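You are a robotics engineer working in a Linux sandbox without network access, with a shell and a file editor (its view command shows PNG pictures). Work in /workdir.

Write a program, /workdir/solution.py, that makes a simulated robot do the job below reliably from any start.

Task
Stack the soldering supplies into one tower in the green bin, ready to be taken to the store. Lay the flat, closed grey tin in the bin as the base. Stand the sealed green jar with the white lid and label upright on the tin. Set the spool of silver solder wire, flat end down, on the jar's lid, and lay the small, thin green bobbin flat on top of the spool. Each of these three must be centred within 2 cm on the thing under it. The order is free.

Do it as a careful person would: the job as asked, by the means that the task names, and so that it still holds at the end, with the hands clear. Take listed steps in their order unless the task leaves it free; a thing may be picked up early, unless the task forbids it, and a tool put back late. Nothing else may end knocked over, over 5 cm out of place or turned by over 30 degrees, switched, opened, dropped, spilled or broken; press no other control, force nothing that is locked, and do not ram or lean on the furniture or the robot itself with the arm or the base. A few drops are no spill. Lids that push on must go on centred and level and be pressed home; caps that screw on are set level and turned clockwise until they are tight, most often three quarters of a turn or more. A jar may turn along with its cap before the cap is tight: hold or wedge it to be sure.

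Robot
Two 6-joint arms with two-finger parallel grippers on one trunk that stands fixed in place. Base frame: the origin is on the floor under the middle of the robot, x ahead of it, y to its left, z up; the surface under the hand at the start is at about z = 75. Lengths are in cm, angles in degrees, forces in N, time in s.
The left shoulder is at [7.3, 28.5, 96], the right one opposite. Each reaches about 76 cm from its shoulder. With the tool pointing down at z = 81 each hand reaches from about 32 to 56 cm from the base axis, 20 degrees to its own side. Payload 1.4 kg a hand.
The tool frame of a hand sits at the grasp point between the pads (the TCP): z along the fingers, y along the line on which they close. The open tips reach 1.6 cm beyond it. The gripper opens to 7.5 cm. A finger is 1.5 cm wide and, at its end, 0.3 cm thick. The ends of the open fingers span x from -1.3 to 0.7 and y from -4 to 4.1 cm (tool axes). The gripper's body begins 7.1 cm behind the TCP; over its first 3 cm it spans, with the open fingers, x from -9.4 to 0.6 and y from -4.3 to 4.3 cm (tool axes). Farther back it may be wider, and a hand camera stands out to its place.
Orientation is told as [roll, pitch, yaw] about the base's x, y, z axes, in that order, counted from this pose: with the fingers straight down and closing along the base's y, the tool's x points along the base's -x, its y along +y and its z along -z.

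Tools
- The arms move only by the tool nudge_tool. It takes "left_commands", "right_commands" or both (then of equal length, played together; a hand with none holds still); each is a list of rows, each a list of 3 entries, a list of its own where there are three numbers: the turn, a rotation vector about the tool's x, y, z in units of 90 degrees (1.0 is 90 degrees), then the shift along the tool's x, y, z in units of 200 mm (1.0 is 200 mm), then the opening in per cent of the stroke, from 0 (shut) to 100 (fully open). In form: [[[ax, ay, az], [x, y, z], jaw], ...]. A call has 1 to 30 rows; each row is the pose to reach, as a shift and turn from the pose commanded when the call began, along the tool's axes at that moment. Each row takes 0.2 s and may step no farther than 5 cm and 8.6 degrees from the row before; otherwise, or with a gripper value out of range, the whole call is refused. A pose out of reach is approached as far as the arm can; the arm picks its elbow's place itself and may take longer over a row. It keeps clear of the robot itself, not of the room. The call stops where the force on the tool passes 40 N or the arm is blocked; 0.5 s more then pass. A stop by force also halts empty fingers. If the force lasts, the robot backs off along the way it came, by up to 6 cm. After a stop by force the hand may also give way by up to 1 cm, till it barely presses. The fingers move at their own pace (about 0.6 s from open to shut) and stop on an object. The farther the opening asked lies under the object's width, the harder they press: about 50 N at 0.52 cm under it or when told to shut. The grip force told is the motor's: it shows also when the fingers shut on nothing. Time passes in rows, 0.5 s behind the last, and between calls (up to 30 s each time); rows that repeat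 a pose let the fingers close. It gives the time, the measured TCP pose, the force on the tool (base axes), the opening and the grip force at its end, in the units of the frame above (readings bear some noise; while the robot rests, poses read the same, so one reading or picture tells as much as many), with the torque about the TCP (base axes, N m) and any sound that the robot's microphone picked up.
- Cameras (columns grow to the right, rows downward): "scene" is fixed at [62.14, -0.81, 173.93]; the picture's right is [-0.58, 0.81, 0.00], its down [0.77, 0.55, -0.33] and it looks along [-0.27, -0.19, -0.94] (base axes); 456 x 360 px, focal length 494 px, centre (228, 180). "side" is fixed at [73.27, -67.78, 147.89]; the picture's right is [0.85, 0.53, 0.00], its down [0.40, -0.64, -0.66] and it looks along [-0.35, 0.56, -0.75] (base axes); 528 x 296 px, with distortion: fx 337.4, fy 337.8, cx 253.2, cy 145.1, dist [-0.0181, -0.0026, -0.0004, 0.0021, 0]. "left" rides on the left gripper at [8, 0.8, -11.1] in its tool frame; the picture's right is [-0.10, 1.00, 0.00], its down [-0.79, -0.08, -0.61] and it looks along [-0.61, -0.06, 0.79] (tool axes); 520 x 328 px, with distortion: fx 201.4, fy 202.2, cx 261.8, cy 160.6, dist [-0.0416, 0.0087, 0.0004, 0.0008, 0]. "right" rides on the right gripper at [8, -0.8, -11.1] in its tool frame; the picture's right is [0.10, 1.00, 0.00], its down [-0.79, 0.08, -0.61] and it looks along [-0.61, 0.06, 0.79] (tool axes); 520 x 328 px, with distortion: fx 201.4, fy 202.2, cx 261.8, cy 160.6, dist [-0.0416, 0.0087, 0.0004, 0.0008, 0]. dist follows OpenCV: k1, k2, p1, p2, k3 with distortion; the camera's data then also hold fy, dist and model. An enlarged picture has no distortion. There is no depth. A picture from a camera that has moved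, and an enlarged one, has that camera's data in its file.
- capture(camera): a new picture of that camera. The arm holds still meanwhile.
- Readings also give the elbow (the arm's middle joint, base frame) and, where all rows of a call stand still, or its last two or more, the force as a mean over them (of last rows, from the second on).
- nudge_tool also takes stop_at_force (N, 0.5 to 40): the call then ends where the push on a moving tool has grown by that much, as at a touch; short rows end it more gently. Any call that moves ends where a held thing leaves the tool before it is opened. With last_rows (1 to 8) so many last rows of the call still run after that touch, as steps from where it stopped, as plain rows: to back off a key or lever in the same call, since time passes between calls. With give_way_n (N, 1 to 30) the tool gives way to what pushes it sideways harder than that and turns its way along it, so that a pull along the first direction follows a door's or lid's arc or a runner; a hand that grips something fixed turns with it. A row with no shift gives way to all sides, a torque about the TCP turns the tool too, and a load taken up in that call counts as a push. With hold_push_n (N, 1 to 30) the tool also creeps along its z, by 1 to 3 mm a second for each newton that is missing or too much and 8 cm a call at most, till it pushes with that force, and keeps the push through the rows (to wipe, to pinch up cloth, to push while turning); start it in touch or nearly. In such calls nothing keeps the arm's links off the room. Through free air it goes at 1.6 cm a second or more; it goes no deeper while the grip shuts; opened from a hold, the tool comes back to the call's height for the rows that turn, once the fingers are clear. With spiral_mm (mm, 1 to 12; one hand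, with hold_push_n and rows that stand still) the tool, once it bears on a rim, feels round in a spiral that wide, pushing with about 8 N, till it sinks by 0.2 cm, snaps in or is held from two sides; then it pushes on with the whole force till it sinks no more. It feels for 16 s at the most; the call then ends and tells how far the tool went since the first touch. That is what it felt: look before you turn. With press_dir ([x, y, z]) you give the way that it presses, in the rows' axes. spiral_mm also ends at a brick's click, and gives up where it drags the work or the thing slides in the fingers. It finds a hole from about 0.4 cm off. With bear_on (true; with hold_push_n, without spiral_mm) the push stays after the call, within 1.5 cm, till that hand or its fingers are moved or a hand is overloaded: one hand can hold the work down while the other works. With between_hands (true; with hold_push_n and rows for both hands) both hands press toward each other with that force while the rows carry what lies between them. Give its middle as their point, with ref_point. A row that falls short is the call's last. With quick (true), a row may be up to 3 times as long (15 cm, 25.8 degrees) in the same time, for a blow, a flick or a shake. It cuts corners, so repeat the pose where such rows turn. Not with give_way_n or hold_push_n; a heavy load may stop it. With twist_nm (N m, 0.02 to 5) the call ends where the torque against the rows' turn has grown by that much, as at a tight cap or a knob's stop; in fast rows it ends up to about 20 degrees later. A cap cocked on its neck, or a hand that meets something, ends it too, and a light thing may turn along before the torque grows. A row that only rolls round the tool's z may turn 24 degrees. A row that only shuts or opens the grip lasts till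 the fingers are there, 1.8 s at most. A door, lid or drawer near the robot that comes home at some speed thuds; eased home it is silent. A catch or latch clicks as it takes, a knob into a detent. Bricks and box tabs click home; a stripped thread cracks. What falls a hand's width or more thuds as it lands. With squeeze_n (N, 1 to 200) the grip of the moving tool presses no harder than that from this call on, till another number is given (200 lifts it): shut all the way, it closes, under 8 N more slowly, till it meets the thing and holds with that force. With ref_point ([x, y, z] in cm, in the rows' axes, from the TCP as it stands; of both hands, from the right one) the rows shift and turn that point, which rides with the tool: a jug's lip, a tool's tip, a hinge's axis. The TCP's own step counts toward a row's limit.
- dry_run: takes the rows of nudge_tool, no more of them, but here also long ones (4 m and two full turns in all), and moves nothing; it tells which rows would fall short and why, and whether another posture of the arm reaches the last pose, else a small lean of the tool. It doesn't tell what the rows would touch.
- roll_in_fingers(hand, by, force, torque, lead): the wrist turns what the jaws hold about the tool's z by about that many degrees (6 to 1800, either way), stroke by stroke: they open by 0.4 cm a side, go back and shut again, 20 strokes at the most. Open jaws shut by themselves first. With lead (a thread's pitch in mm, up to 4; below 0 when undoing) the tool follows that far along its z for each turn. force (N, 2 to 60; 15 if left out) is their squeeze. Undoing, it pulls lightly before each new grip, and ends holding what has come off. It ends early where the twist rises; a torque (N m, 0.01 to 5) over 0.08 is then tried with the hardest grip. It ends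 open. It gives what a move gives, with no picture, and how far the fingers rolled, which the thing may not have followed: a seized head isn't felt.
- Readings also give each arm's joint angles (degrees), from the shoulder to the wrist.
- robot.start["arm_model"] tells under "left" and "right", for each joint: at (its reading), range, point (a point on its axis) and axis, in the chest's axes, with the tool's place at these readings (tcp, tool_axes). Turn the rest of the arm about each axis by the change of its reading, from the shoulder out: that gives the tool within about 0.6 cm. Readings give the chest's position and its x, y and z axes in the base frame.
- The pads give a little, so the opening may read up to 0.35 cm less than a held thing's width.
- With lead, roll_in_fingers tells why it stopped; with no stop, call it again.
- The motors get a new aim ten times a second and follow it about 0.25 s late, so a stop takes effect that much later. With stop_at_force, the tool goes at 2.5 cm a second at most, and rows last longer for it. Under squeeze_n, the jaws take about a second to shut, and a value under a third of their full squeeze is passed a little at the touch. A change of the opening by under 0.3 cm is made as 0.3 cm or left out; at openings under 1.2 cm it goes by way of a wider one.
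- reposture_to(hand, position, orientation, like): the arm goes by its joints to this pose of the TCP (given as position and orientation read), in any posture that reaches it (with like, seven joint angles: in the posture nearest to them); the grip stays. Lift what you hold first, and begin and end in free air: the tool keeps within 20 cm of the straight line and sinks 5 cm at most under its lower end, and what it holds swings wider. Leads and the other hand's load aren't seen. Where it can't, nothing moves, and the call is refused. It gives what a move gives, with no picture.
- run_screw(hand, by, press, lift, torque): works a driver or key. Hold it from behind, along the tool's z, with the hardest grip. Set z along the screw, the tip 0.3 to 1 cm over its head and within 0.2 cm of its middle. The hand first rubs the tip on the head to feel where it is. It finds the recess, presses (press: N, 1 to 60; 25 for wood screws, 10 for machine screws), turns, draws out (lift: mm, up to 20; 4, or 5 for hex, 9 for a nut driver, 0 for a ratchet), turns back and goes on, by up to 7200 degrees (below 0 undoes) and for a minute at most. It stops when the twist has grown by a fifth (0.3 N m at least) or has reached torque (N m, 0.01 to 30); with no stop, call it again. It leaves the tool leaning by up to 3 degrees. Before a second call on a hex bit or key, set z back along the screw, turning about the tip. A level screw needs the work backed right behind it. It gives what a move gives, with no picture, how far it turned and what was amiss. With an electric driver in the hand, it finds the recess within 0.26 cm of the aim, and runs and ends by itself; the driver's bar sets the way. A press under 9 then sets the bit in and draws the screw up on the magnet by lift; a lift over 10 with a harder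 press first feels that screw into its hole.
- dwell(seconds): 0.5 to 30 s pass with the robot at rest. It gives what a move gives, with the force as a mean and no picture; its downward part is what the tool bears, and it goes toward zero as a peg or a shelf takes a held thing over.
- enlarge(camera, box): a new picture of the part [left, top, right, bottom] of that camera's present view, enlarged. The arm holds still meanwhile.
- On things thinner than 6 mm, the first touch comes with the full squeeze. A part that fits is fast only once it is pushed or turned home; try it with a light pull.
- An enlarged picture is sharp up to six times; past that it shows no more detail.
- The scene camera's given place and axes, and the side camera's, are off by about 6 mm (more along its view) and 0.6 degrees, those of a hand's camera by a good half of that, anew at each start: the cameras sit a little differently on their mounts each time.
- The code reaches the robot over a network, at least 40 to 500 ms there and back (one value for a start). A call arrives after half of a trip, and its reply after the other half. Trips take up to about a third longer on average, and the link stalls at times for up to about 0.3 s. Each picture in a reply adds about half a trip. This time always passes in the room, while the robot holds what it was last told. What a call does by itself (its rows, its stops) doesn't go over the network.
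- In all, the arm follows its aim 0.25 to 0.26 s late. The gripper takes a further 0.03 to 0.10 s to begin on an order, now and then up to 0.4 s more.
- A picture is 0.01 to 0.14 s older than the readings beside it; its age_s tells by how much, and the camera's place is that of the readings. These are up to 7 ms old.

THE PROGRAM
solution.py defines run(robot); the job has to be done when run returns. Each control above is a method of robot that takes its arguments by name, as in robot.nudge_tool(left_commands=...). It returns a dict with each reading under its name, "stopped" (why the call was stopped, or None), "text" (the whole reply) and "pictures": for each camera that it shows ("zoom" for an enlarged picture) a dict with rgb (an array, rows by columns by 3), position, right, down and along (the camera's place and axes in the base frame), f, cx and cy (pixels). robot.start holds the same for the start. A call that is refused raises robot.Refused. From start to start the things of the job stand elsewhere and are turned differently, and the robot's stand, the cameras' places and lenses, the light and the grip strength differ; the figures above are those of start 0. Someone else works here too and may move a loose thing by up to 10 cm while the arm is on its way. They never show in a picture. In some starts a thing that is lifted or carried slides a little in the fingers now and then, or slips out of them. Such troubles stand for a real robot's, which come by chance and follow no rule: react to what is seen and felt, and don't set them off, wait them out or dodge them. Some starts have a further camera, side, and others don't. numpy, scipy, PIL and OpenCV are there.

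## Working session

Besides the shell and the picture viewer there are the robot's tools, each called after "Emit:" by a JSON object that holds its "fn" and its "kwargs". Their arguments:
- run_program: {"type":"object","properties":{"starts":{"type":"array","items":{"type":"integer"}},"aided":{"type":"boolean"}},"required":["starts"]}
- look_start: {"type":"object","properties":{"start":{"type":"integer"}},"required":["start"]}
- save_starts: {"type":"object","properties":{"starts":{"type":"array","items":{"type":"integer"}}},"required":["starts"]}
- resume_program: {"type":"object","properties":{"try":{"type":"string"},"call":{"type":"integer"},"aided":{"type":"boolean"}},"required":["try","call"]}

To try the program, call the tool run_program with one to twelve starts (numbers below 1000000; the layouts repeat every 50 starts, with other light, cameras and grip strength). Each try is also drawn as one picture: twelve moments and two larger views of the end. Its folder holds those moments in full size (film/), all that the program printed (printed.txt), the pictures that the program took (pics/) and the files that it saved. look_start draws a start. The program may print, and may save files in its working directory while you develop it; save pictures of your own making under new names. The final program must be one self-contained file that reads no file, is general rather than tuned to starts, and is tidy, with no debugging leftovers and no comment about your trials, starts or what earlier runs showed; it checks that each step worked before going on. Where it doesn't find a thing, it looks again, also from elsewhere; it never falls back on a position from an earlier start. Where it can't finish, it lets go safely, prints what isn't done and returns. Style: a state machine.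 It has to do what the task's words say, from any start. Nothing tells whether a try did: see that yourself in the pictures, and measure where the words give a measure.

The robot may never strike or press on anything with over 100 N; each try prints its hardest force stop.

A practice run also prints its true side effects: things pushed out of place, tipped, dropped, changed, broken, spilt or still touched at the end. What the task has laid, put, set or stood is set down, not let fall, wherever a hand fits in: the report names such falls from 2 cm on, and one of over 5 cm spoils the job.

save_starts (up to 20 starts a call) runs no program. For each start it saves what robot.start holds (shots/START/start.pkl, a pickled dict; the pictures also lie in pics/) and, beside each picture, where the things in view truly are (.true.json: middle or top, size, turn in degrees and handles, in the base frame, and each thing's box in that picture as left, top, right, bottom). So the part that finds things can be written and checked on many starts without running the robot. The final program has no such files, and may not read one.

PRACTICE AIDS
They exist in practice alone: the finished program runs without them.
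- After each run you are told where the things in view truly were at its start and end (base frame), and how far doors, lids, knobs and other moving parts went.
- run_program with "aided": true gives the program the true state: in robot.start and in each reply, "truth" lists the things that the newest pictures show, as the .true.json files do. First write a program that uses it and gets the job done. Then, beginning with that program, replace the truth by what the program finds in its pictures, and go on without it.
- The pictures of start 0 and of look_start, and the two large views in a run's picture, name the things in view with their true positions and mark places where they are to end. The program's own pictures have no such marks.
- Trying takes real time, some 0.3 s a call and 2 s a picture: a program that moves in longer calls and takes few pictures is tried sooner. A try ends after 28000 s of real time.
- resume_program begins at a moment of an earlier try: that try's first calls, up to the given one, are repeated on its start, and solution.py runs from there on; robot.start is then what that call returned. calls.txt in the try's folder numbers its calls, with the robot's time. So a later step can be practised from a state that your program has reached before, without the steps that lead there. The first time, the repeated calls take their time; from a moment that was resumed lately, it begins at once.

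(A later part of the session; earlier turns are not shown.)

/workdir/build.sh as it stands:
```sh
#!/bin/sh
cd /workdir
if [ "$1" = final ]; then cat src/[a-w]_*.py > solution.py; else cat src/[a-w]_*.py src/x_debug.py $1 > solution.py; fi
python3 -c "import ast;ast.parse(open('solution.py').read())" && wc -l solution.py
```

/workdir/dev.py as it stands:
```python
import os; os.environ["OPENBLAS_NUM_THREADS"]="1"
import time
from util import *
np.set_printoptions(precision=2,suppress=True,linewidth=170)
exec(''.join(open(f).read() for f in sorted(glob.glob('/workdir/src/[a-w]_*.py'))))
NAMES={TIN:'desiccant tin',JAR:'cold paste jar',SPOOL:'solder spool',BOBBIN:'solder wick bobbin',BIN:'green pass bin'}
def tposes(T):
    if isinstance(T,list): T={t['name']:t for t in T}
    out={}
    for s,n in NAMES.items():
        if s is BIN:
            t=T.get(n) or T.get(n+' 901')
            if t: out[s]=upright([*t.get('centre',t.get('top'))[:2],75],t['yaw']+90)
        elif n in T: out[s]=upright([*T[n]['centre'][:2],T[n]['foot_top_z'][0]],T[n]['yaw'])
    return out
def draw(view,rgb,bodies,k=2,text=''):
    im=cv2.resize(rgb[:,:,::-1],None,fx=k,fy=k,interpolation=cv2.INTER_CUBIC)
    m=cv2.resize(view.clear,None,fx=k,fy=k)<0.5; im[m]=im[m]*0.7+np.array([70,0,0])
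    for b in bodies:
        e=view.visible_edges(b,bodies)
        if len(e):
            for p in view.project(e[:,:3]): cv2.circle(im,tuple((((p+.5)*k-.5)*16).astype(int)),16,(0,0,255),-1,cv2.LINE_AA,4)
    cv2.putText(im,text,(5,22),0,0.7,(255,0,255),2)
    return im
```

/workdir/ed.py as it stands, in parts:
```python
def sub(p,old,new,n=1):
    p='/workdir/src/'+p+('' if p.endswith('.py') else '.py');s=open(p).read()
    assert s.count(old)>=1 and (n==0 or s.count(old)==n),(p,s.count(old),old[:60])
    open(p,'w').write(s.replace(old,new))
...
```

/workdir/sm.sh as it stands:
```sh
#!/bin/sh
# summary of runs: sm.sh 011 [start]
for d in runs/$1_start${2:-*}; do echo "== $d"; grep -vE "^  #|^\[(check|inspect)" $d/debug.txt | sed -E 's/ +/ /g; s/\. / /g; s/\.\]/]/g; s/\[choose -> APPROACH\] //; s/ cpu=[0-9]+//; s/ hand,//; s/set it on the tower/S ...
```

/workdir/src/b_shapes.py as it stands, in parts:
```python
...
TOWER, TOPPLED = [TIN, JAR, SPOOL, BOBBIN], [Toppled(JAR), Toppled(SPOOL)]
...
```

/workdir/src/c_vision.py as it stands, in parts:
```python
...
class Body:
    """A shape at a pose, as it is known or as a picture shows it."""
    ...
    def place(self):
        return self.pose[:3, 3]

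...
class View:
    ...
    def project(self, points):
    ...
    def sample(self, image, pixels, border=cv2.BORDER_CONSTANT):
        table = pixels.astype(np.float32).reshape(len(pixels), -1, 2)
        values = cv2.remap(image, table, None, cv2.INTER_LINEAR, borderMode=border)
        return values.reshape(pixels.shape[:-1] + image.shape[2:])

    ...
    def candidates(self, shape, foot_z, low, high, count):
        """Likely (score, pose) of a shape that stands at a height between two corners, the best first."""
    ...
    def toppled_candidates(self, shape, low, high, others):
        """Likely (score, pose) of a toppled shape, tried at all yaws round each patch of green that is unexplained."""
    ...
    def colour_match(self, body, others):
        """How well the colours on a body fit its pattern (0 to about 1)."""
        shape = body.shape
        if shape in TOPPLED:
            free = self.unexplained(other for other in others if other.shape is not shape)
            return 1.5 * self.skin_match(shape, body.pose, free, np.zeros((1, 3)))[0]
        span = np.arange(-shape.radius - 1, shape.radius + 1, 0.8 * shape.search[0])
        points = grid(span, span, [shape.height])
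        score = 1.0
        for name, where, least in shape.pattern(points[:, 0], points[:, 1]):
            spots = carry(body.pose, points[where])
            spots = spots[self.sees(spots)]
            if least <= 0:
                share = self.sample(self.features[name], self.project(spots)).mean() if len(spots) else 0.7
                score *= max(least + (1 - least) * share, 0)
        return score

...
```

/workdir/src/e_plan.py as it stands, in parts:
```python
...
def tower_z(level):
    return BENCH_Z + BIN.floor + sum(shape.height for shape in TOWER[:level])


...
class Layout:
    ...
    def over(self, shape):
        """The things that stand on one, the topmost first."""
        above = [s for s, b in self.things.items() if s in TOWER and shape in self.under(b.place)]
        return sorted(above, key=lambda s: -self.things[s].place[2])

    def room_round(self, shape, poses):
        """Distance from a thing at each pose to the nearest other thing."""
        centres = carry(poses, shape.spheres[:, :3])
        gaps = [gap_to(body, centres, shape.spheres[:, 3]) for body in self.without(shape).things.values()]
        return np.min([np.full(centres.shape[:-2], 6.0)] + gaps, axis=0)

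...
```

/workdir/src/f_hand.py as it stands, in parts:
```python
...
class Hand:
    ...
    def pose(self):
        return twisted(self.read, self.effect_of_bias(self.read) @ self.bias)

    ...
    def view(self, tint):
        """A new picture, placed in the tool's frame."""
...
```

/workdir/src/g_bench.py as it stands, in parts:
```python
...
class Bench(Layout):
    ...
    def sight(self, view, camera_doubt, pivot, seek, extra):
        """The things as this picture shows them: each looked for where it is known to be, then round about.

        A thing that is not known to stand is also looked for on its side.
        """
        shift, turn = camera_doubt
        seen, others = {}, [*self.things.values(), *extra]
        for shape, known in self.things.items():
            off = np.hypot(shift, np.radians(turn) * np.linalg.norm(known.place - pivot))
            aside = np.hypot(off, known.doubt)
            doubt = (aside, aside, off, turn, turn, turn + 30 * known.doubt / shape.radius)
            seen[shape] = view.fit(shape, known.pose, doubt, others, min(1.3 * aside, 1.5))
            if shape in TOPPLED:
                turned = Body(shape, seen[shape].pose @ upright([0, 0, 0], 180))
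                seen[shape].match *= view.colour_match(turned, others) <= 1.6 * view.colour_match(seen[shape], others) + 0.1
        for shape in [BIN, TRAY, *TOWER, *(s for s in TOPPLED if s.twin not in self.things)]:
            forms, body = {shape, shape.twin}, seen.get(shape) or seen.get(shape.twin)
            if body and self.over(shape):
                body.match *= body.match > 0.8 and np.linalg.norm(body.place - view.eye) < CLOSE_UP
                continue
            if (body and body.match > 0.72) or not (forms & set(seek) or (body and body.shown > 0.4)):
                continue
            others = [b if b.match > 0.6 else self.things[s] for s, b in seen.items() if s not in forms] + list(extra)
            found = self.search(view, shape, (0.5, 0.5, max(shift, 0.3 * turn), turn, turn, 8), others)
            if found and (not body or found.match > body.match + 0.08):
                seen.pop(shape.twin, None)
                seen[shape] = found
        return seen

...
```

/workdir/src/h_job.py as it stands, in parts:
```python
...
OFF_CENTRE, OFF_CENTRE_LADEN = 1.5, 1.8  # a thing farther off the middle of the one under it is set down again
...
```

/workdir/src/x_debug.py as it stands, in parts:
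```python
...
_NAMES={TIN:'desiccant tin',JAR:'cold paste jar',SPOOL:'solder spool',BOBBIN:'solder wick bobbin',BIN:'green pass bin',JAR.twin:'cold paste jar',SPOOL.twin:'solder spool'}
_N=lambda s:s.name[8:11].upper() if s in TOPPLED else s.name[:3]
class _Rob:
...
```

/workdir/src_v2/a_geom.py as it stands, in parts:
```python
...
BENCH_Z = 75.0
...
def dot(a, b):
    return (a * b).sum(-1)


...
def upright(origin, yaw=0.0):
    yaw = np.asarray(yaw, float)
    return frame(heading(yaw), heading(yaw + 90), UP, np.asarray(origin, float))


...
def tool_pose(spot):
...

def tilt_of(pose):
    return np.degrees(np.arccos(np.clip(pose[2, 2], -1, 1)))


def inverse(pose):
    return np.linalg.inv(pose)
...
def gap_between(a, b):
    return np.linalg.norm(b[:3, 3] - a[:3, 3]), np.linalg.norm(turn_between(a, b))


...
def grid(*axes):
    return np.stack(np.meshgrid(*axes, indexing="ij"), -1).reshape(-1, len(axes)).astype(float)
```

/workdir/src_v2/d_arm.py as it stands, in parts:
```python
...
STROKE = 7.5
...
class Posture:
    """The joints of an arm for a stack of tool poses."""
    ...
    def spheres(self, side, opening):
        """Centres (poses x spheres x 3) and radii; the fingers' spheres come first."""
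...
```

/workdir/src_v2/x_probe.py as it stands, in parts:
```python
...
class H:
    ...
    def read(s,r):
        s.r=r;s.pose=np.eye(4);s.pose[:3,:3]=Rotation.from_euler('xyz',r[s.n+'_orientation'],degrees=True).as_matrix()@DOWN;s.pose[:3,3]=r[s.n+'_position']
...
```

Emit:
{"fn": "run_program", "kwargs": {"starts": [41,48,34,49], "aided": true}}

```text
start 41: the program ran to its end; ended at 244 s after 126 calls; force stops 0; side effects: none; picture: runs/022_start41/film.png
truly, at the start (base frame, cm): desiccant tin middle [63.8, -12.3, 75.7], turned 41.0 degrees; green pass bin 901 top [53.4, 5.0, 75.4], turned -86.0 degrees; cold paste jar middle [35.4, 3.0, 78.0], turned -30.0 degrees; solder spool middle [45.5, 19.3, 77.0], turned 26.0 degrees; solder wick bobbin middle [45.6, -17.0, 75.4], turned -94.0 degrees; lid middle [35.4, 3.0, 80.6], turned -30.0 degrees; green pass bin middle [53.4, 5.0, 78.0], turned -86.0 degrees; small transformer middle [48.7, 36.6, 77.7], turned -88.0 degrees; black antistatic tray middle [48.4, 40.0, 76.2], turned -83.0 degrees; small transformer middle [48.2, 43.5, 77.7], turned -79.0 degrees
truly, at the end (base frame, cm): desiccant tin middle [53.8, 5.2, 76.1], turned 69.0 degrees; green pass bin 901 top [53.4, 5.0, 75.4], turned -86.0 degrees; cold paste jar middle [53.6, 5.5, 79.8], turned -14.0 degrees; solder spool middle [53.5, 5.5, 85.1], turned 28.0 degrees; solder wick bobbin middle [53.4, 5.5, 87.6], turned -71.0 degrees; small transformer middle [48.2, 43.5, 77.7], turned -79.0 degrees; black antistatic tray middle [48.4, 40.0, 76.2], turned -83.0 degrees; small transformer middle [48.7, 36.6, 77.7], turned -88.0 degrees; pin headers box middle [55.0, -70.0, 78.0], turned -60.0 degrees
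CARRY: the left arm stopped in row 7 (left hand): the held thing left the tool; the commanded pose is now the measured one
The tower stands in the bin.

start 48: the program ran to its end; ended at 188 s after 132 calls; force stops 0; side effects: none; picture: runs/022_start48/film.png
truly, at the start (base frame, cm): desiccant tin middle [58.3, -21.2, 75.7], turned 146.0 degrees; green pass bin 901 top [60.0, 10.4, 75.4], turned -86.0 degrees; cold paste jar middle [42.0, 8.4, 78.0], turned -30.0 degrees; solder spool middle [42.9, 23.5, 77.0], turned -154.0 degrees; solder wick bobbin middle [45.8, -7.7, 75.4], turned 59.0 degrees; lid middle [42.0, 8.4, 80.6], turned -30.0 degrees; green pass bin middle [60.0, 10.4, 78.0], turned -86.0 degrees; pin headers box middle [55.0, -70.0, 78.0], turned -60.0 degrees; small transformer middle [55.3, 42.0, 77.7], turned -88.0 degrees
truly, at the end (base frame, cm): desiccant tin middle [58.6, 10.3, 76.1], turned 124.0 degrees; cold paste jar middle [58.4, 10.6, 79.8], turned -19.0 degrees; solder spool middle [58.4, 10.6, 85.1], turned -155.0 degrees; solder wick bobbin middle [58.2, 10.8, 87.6], turned 81.0 degrees; small transformer middle [54.8, 48.9, 77.7], turned -79.0 degrees; small transformer middle [55.3, 42.0, 77.7], turned -88.0 degrees; black antistatic tray middle [55.0, 45.4, 76.2], turned -83.0 degrees; pin headers box middle [55.0, -70.0, 78.0], turned -60.0 degrees
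The tower stands in the bin.

start 34: the program ran to its end; ended at 214 s after 144 calls; force stops 0; side effects: none; picture: runs/022_start34/film.png
truly, at the start (base frame, cm): desiccant tin middle [62.9, -8.0, 75.7], turned 71.0 degrees; green pass bin 901 top [60.0, 15.9, 75.4], turned -86.0 degrees; cold paste jar middle [42.0, 13.9, 78.0], turned -30.0 degrees; solder spool middle [34.9, 24.7, 77.0], turned 73.0 degrees; solder wick bobbin middle [54.8, 2.0, 75.4], turned -157.0 degrees; lid middle [42.0, 13.9, 80.6], turned -30.0 degrees; green pass bin middle [60.0, 15.9, 78.0], turned -86.0 degrees
truly, at the end (base frame, cm): desiccant tin middle [58.5, 15.9, 76.1], turned -46.0 degrees; green pass bin 901 top [60.0, 15.9, 75.4], turned -86.0 degrees; cold paste jar middle [58.1, 16.2, 79.8], turned -21.0 degrees; solder spool middle [58.0, 16.1, 85.1], turned 70.0 degrees; solder wick bobbin middle [58.0, 16.2, 87.6], turned -96.0 degrees; small transformer middle [54.8, 54.4, 77.7], turned -79.0 degrees; small transformer middle [55.3, 47.5, 77.7], turned -88.0 degrees; black antistatic tray middle [55.0, 50.9, 76.2], turned -83.0 degrees; pin headers box middle [55.0, -65.0, 78.0], turned -60.0 degrees
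The tower stands in the bin.

start 49: the program ran to its end; ended at 207 s after 130 calls; force stops 0; side effects: none; picture: runs/022_start49/film.png
truly, at the start (base frame, cm): desiccant tin middle [50.6, -14.2, 75.7], turned 180.0 degrees; green pass bin 901 top [55.0, 14.9, 75.4], turned -86.0 degrees; cold paste jar middle [37.0, 12.9, 78.0], turned -30.0 degrees; solder spool middle [38.7, 26.0, 77.0], turned 139.0 degrees; solder wick bobbin middle [42.4, -5.6, 75.4], turned -38.0 degrees; lid middle [37.0, 12.9, 80.6], turned -30.0 degrees; green pass bin middle [55.0, 14.9, 78.0], turned -86.0 degrees; small transformer middle [50.3, 46.5, 77.7], turned -88.0 degrees; pin headers box middle [50.0, -65.0, 78.0], turned -60.0 degrees; black antistatic tray middle [50.0, 49.9, 76.2], turned -83.0 degrees; small transformer middle [49.8, 53.4, 77.7], turned -79.0 degrees
truly, at the end (base frame, cm): desiccant tin middle [53.2, 15.0, 76.1], turned 124.0 degrees; green pass bin 901 top [55.0, 14.9, 75.4], turned -86.0 degrees; cold paste jar middle [53.0, 15.2, 79.8], turned -18.0 degrees; solder spool middle [53.0, 15.1, 85.1], turned 129.0 degrees; solder wick bobbin middle [53.0, 15.2, 87.6], turned -11.0 degrees; small transformer middle [49.8, 53.4, 77.7], turned -79.0 degrees; small transformer middle [50.3, 46.5, 77.7], turned -88.0 degrees; black antistatic tray middle [50.0, 49.9, 76.2], turned -83.0 degrees; pin headers box middle [50.0, -65.0, 78.0], turned -60.0 degrees; lid middle [53.0, 15.2, 82.4], turned -18.0 degrees
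The tower stands in the bin.
```

```bash
cd /workdir && ./sm.sh 022; ./build.sh final; python3 -m pyflakes solution.py 2>&1 | head; awk 'length>125{print FILENAME": "FNR": "length}' solution.py; grep -n -iE "debug|trial|start [0-9]|truth|pickle|open\(" solution.py
```

```text
== runs/022_start34
[survey -> CHOOSE] t=21 front 30.2 bin[60.7 16.5 75 ] tin[63.7 -7.5 75 ] jar[42.7 14.3 75 ] bob[55.5 2.5 75 ] spo[35.5 25.2 75 ] tra[55.5 52.3 75 ] mounts [[7.78, 0.93, -10.75], [7.99, -0.56, -10.33]]
right tin: RAKE t=21 cost 12.4 take [ 65 -13 77 21 40 0] leave [ 62 -12 77 21 40 0]
right tin: RELAY t=45 cost 8.8 take [61 -7 77 64 41 0] leave [ 46 -8 77 -18 41 0]
left tin: STACK t=77 cost 2.3 take [ 47 -8 77 -18 20 0] leave [ 59 17 77 -45 20 0]
left jar: STACK t=118 cost 0.0 take [ 42 14 78 -23 20 0] leave [ 59 17 80 -14 20 0]
left spool: STACK t=150 cost 0.1 take [35 25 78 -9 25 0] leave [ 58 17 86 -14 25 0]
left bobbin: STACK t=179 cost 2.7 take [ 55 3 77 -74 25 0] leave [ 58 17 89 -14 25 0]
The tower stands in the bin.
== runs/022_start41
[survey -> CHOOSE] t=25 front 29.5 bin[53.1 6.1 75 ] tra[47.9 42.1 75 ] tin[ 63.4 -11.1 75 ] bob[ 45.3 -15.6 75 ] jar[35.1 3.9 75 ] spo[45.1 20.5 75 ] mounts [[7.9, 1.05, -10.92], [7.62, -0.89, -10.43]]
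right tin: STACK t=25 cost 7.8 take [ 63 -11 77 41 38 0] leave [53 6 77 65 38 0]
left jar: STACK t=70 cost 0.8 take [ 35 4 78 -42 20 0] leave [ 53 7 80 -27 20 0]
left spool: STACK t=121 cost 0.3 take [ 45 21 78 -30 25 0] leave [ 53 7 86 -27 25 0]
 TEXT left joints allow a turn about the tool's z of: [110.0, -130.0] / chest position: [-0.0, -0.0, 96.02] / chest axes: [[1.0, 0.0, 0.0], [0.0, 1.0, 0.0], [0.0, 0.0, 1.0]] / stopped in row 7 (left hand): the 
CARRY: the left arm stopped in row 7 (left hand): the held thing left the tool; the commanded pose is now the measured one
[survey -> CHOOSE] t=154 front 29.5 bin[53 6.2 75 ] tra[47.8 41.7 75 ] bob[ 45.4 -15.8 75 ] tin[53.4 6.4 75.4] jar[53.3 6.6 76.8] spo[41.4 19.6 75 ] mounts [[7.9, 1.05, -10.92], [7.62, -0.89, -10.43]]
left spool: STACK t=154 cost 1.0 take [ 41 20 78 -33 25 0] leave [ 53 7 86 -27 25 0]
left bobbin: STACK t=196 cost 0.8 take [ 45 -15 77 -50 34 0] leave [ 53 7 89 -27 34 0]
The tower stands in the bin.
== runs/022_start48
[survey -> CHOOSE] t=20 front 30.5 bin[60.5 9.7 75 ] tin[ 58.6 -21.8 75 ] bob[46.2 -8.3 75 ] spo[43.5 22.8 75 ] jar[42.5 7.7 75 ] tra[55.7 45 75 ] mounts [[7.46, 0.75, -10.46], [8.31, -0.62, -11.61]]
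right tin: RELAY t=20 cost 9.9 take [ 58 -22 77 -34 25 0] leave [ 39 -16 77 -29 25 0]
left tin: STACK t=51 cost 4.2 take [ 39 -16 77 -29 30 0] leave [ 59 10 77 -56 30 0]
left jar: STACK t=91 cost 0.4 take [ 42 8 78 -31 30 0] leave [ 59 10 80 -21 30 0]
left spool: STACK t=123 cost 0.4 take [ 43 23 78 -11 30 0] leave [ 58 10 86 -21 30 0]
[approach -> CHOOSE] t=126
left spool: STACK t=126 cost 0.4 take [ 38 19 78 -19 30 0] leave [ 59 10 86 -20 30 0]
left bobbin: STACK t=154 cost 0.6 take [ 46 -8 77 -43 30 0] leave [ 58 10 89 -21 30 0]
The tower stands in the bin.
== runs/022_start49
[survey -> CHOOSE] t=21 front 24.2 bin[54.4 15.4 75 ] tin[ 50 -13.6 75 ] bob[41.8 -5 75 ] spo[38.2 26.2 75 ] tra[49.5 48.4 75 ] jar[36.4 13.1 75 ] mounts [[8.05, 0.8, -10.92], [7.86, -0.39, -11.17]]
right tin: RELAY t=21 cost 6.9 take [ 50 -14 77 -0 20 0] leave [ 37 -16 77 -31 20 0]
left tin: STACK t=54 cost 2.4 take [ 37 -16 77 -31 20 0] leave [ 53 16 77 -56 20 0]
left jar: STACK t=98 cost 0.0 take [ 36 13 78 -30 20 0] leave [ 52 16 80 -18 20 0]
left spool: STACK t=134 cost 0.0 take [38 26 78 -7 20 0] leave [ 52 16 86 -18 20 0]
left bobbin: STACK t=168 cost 0.0 take [ 41 -5 77 -44 20 0] leave [ 52 16 89 -17 20 0]
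The tower stands in the bin.
2169 solution.py
python3.13: No module named pyflakes
solution.py: 775: 127
solution.py: 1685: 128
solution.py: 2045: 126
```

```bash
cd /workdir && cat > t_tidy.py <<'E'
import ast,re,collections
src=open('solution.py').read();t=ast.parse(src)
words=collections.Counter(re.findall(r'[A-Za-z_]\w*',src))
names=set()
for n in ast.walk(t):
    if isinstance(n,(ast.FunctionDef,ast.ClassDef)): names.add(n.name)
    if isinstance(n,ast.Name) and isinstance(n.ctx,ast.Store): names.add(n.id)
    if isinstance(n,ast.Attribute) and isinstance(n.ctx,ast.Store): names.add(n.attr)
    if isinstance(n,ast.alias): names.add((n.asname or n.name))
loads=collections.Counter()
for n in ast.walk(t):
    if isinstance(n,ast.Name) and isinstance(n.ctx,ast.Load): loads[n.id]+=1
    if isinstance(n,ast.Attribute) and isinstance(n.ctx,ast.Load): loads[n.attr]+=1
print('never loaded',sorted(n for n in names if not loads[n]))
for f in ast.walk(t):
    if isinstance(f,ast.FunctionDef):
        st={n.id for n in ast.walk(f) if isinstance(n,ast.Name) and isinstance(n.ctx,ast.Store)}|{a.arg for a in f.args.args}
        ld={n.id for n in ast.walk(f) if isinstance(n,ast.Name) and isinstance(n.ctx,ast.Load)}
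        u=st-ld-{'_','self'}
        if u: print(f.name,f.lineno,u)
L=src.split('\n')
for i,l in enumerate(L):
    if len(l)>120: print('long',i+1,len(l),l.strip()[:150])
    if l!=l.rstrip(): print('trail',i+1)
    if re.match(r'(def|class) ',l) and not (L[i-1].startswith('@') or (L[i-1]=='' and L[i-2]=='')): print('blank',i+1)
    if i>2 and l=='' and L[i-1]=='' and L[i-2]=='' : print('3blank',i+1)
E
python3 t_tidy.py
```

```text
never loaded ['_', 'approach', 'check', 'choose', 'grasp', 'inspect', 'recover', 'set_down', 'survey', 'tilt_of']
edges 436 {'eye'}
edges 454 {'eye'}
long 607 121 outline, mask = cv2.convexHull(self.project(hull).round().astype(np.int32)), self.clear if mask is None else mask
long 671 121 green = self.sample(self.features["green"] * free, self.project(grid(xs, ys, [z]).reshape(len(xs), -1, 3))) > 0.4
long 775 127 inner, outer = (self.project((some[:, :3] + way * some[:, 6:9] - pivot) @ back + pivot) for way in (-0.7, 0.7))
long 892 121 links = [a[:, None] + part * (b - a)[:, None] for a, b in ((self.elbow, self.cuff), (self.elbow, self.shoulder))]
long 1204 123 places = grid(np.arange(max(self.furniture.front + shape.radius + 3, 28), 58, 4), np.arange(-36, 37, 4), [BENCH_Z])
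long 1208 124 centres, radii = Posture(later.hand.base, tool_pose([later.take, later.leave])).spheres(later.hand.side, STROKE)
long 1217 121 cost = np.linalg.norm(places - move.hand.pose[:3, 3], axis=1) + 3 * (6 - self.room_round(move.shape, poses)) ** 2
long 1685 128 found = view.toppled_candidates(shape, *area, others) if shape in TOPPLED else view.candidates(shape, BENCH_Z, *area, 3)
long 1714 124 seen[shape].match *= view.colour_match(turned, others) <= 1.6 * view.colour_match(seen[shape], others) + 0.1
long 1859 122 if abs(place[2] - tower_z(level)) > 0.2 or off > (OFF_CENTRE_LADEN if self.bench.over(shape) else OFF_CENTRE):
long 2045 126 move.target = min(targets, key=lambda pose: np.dot(gap_between(pose, move.target), [1, 0.1]), default=move.target)
```

```bash
cd /workdir && cat ed.py; cat > /tmp/e1.py <<'E'
from ed import sub
sub('src/a_geom.py','''def tilt_of(pose):
    return np.degrees(np.arccos(np.clip(pose[2, 2], -1, 1)))


''','')
sub('src/x_debug.py',"_N=lambda","tilt_of=lambda pose:np.degrees(np.arccos(np.clip(pose[2, 2], -1, 1)))\n_N=lambda")
sub('src/c_vision.py','''        outline, mask = cv2.convexHull(self.project(hull).round().astype(np.int32)), self.clear if mask is None else mask
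''','''        mask = self.clear if mask is None else mask
        outline = cv2.convexHull(self.project(hull).round().astype(np.int32))
''')
sub('src/c_vision.py','''        green = self.sample(self.features["green"] * free, self.project(grid(xs, ys, [z]).reshape(len(xs), -1, 3))) > 0.4
''','''        pixels = self.project(grid(xs, ys, [z]).reshape(len(xs), -1, 3))
        green = self.sample(self.features["green"] * free, pixels) > 0.4
''')
sub('src/c_vision.py','''                inner, outer = (self.project((some[:, :3] + way * some[:, 6:9] - pivot) @ back + pivot) for way in (-0.7, 0.7))
''','''                inner, outer = (self.project((some[:, :3] + way * some[:, 6:9] - pivot) @ back + pivot)
                                for way in (-0.7, 0.7))
''')
sub('src/d_arm.py','''        links = [a[:, None] + part * (b - a)[:, None] for a, b in ((self.elbow, self.cuff), (self.elbow, self.shoulder))]
''','''        links = [self.elbow[:, None] + part * (end - self.elbow)[:, None] for end in (self.cuff, self.shoulder)]
''')
sub('src/e_plan.py','''        places = grid(np.arange(max(self.furniture.front + shape.radius + 3, 28), 58, 4), np.arange(-36, 37, 4), [BENCH_Z])
''','''        nearest = max(self.furniture.front + shape.radius + 3, 28)
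        places = grid(np.arange(nearest, 58, 4), np.arange(-36, 37, 4), [BENCH_Z])
''')
sub('src/e_plan.py','''            centres, radii = Posture(later.hand.base, tool_pose([later.take, later.leave])).spheres(later.hand.side, STROKE)
''','''            ends = Posture(later.hand.base, tool_pose([later.take, later.leave]))
            centres, radii = ends.spheres(later.hand.side, STROKE)
''')
sub('src/e_plan.py','''        cost = np.linalg.norm(places - move.hand.pose[:3, 3], axis=1) + 3 * (6 - self.room_round(move.shape, poses)) ** 2
''','''        cost = np.linalg.norm(places - move.hand.pose[:3, 3], axis=1)
        cost += 3 * (6 - self.room_round(move.shape, poses)) ** 2
''')
sub('src/g_bench.py','''        found = view.toppled_candidates(shape, *area, others) if shape in TOPPLED else view.candidates(shape, BENCH_Z, *area, 3)
''','''        if shape in TOPPLED:
            found = view.toppled_candidates(shape, *area, others)
        else:
            found = view.candidates(shape, BENCH_Z, *area, 3)
''')
sub('src/g_bench.py','''                turned = Body(shape, seen[shape].pose @ upright([0, 0, 0], 180))
                seen[shape].match *= view.colour_match(turned, others) <= 1.6 * view.colour_match(seen[shape], others) + 0.1
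''','''                body, turned = seen[shape], Body(shape, seen[shape].pose @ upright([0, 0, 0], 180))
                body.match *= view.colour_match(turned, others) <= 1.6 * view.colour_match(body, others) + 0.1
''')
sub('src/h_job.py','''            if abs(place[2] - tower_z(level)) > 0.2 or off > (OFF_CENTRE_LADEN if self.bench.over(shape) else OFF_CENTRE):
''','''            most = OFF_CENTRE_LADEN if self.bench.over(shape) else OFF_CENTRE
            if abs(place[2] - tower_z(level)) > 0.2 or off > most:
''')
sub('src/h_job.py','''            move.target = min(targets, key=lambda pose: np.dot(gap_between(pose, move.target), [1, 0.1]), default=move.target)
''','''            move.target = min(targets, key=lambda pose: np.dot(gap_between(pose, move.target), [1, 0.1]),
                              default=move.target)
''')
E
PYTHONPATH=. python3 /tmp/e1.py && ./build.sh final && python3 t_tidy.py; cat t_plan.py | head -40
```

```text
def sub(p,old,new,n=1):
    p='/workdir/src/'+p+('' if p.endswith('.py') else '.py');s=open(p).read()
    assert s.count(old)>=1 and (n==0 or s.count(old)==n),(p,s.count(old),old[:60])
    open(p,'w').write(s.replace(old,new))
def between(p,a,b,new):
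    """replaces from the start of a up to (not including) b"""
    p='/workdir/src/'+p+('' if p.endswith('.py') else '.py');s=open(p).read()
    i=s.index(a);j=s.index(b,i+1) if b else len(s)
    open(p,'w').write(s[:i]+new+s[j:])
from dev import *
import sys
E=pickle.load(open('edge.pkl','rb'))
class FH:
    parked=False;bad_spots=[]
    def __init__(s,n): s.name=n;s.side=1 if n=='left' else -1;s.base=np.array([6,30.*s.side,96]);s.load=None;s.opening=7.5
    def bearing(s,p): d=p-s.base;return np.degrees(np.arctan2(d[...,1],d[...,0]))
def layout(s):
    P=tposes(truth(s));th={k:Body(k,p) for k,p in P.items()};th[TRAY]=Body(TRAY,upright(th[BIN].place+[-5,35,0],-83))
    return Layout([FH('left'),FH('right')],Furniture(round(E[s][0]/5)*5),th)
def sim(L):
    home=L.things[BIN].place.copy();level=0;out=[]
    for _ in range(14):
        th=L.things
        if level==4:
            d=home-th[BIN].place
            if np.linalg.norm(d)>BIN_PLAY: m=L.slide(d*(1-2.5/np.linalg.norm(d)));out.append('back %s l%d c%.0f'%(m.hand.name[0],m.take[4],m.cost) if m else 'NOBACK')
            break
        m=L.prepare_site(level,home) or L.next_move(level)
        if not m: out.append('FAIL');break
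        d=m.target[:3,3]-th[m.shape].place
        out.append('%s%s %s l%d%s c%.0f'%('' if m.purpose is Purpose.STACK else m.purpose.name+'(%d,%d) '%(d[0],d[1]),m.shape.name[:3],m.hand.name[0],m.take[4],' b%d'%m.take[5] if m.take[5] else '',m.cost))
        L=L.after(m.shape,m.target);level+=m.purpose is Purpose.STACK
    return out
def one(s):
    t=time.time();out=sim(layout(s));return '%d %.0fs '%(s,time.time()-t)+'|'.join(out)
if __name__=='__main__':
  import multiprocessing as mp
  for o in mp.Pool(2).imap(one,list(map(int,sys.argv[1:])) or range(50)): print(o,flush=True)Traceback (most recent call last):
  File "/tmp/e1.py", line 2, in <module>
    sub('src/a_geom.py','''def tilt_of(pose):
    ~~~^^^^^^^^^^^^^^^^^^^^^^^^^^^^^^^^^^^^^^
        return np.degrees(np.arccos(np.clip(pose[2, 2], -1, 1)))
        ^^^^^^^^^^^^^^^^^^^^^^^^^^^^^^^^^^^^^^^^^^^^^^^^^^^^^^^^
    
    
    
    
    ''','')
    ^^^^^^^
  File "/workdir/ed.py", line 2, in sub
    p='/workdir/src/'+p+('' if p.endswith('.py') else '.py');s=open(p).read()
                                                               ~~~~^^^
FileNotFoundError: [Errno 2] No such file or directory: '/workdir/src/src/a_geom.py'
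```

```bash
cd /workdir && sed -i "s#'src/#'#" /tmp/e1.py && PYTHONPATH=. python3 /tmp/e1.py && ./build.sh final && python3 t_tidy.py; grep -ln tilt_of *.py; python3 t_plan.py 0 29 34; cp -r src src_v3; cp solution.py solution_v3.py
```

```text
2176 solution.py
never loaded ['_', 'approach', 'check', 'choose', 'grasp', 'inspect', 'recover', 'set_down', 'survey']
edges 432 {'eye'}
edges 450 {'eye'}
t_prof.py
0 0s tin r l20 c3|jar r l20 c0|spo r l20 c0|bob r l34 c2
29 10s SLIDE(-3,0) bin l l36 c2|RELAY(-23,19) tin r l30 c14|tin l l34 c9|jar l l41 c2|spo l l41 c2|bob l l44 c3
34 4s RELAY(-20,0) tin r l47 c10|tin l l20 c2|jar l l25 c0|spo l l25 c0|bob l l25 c2
```

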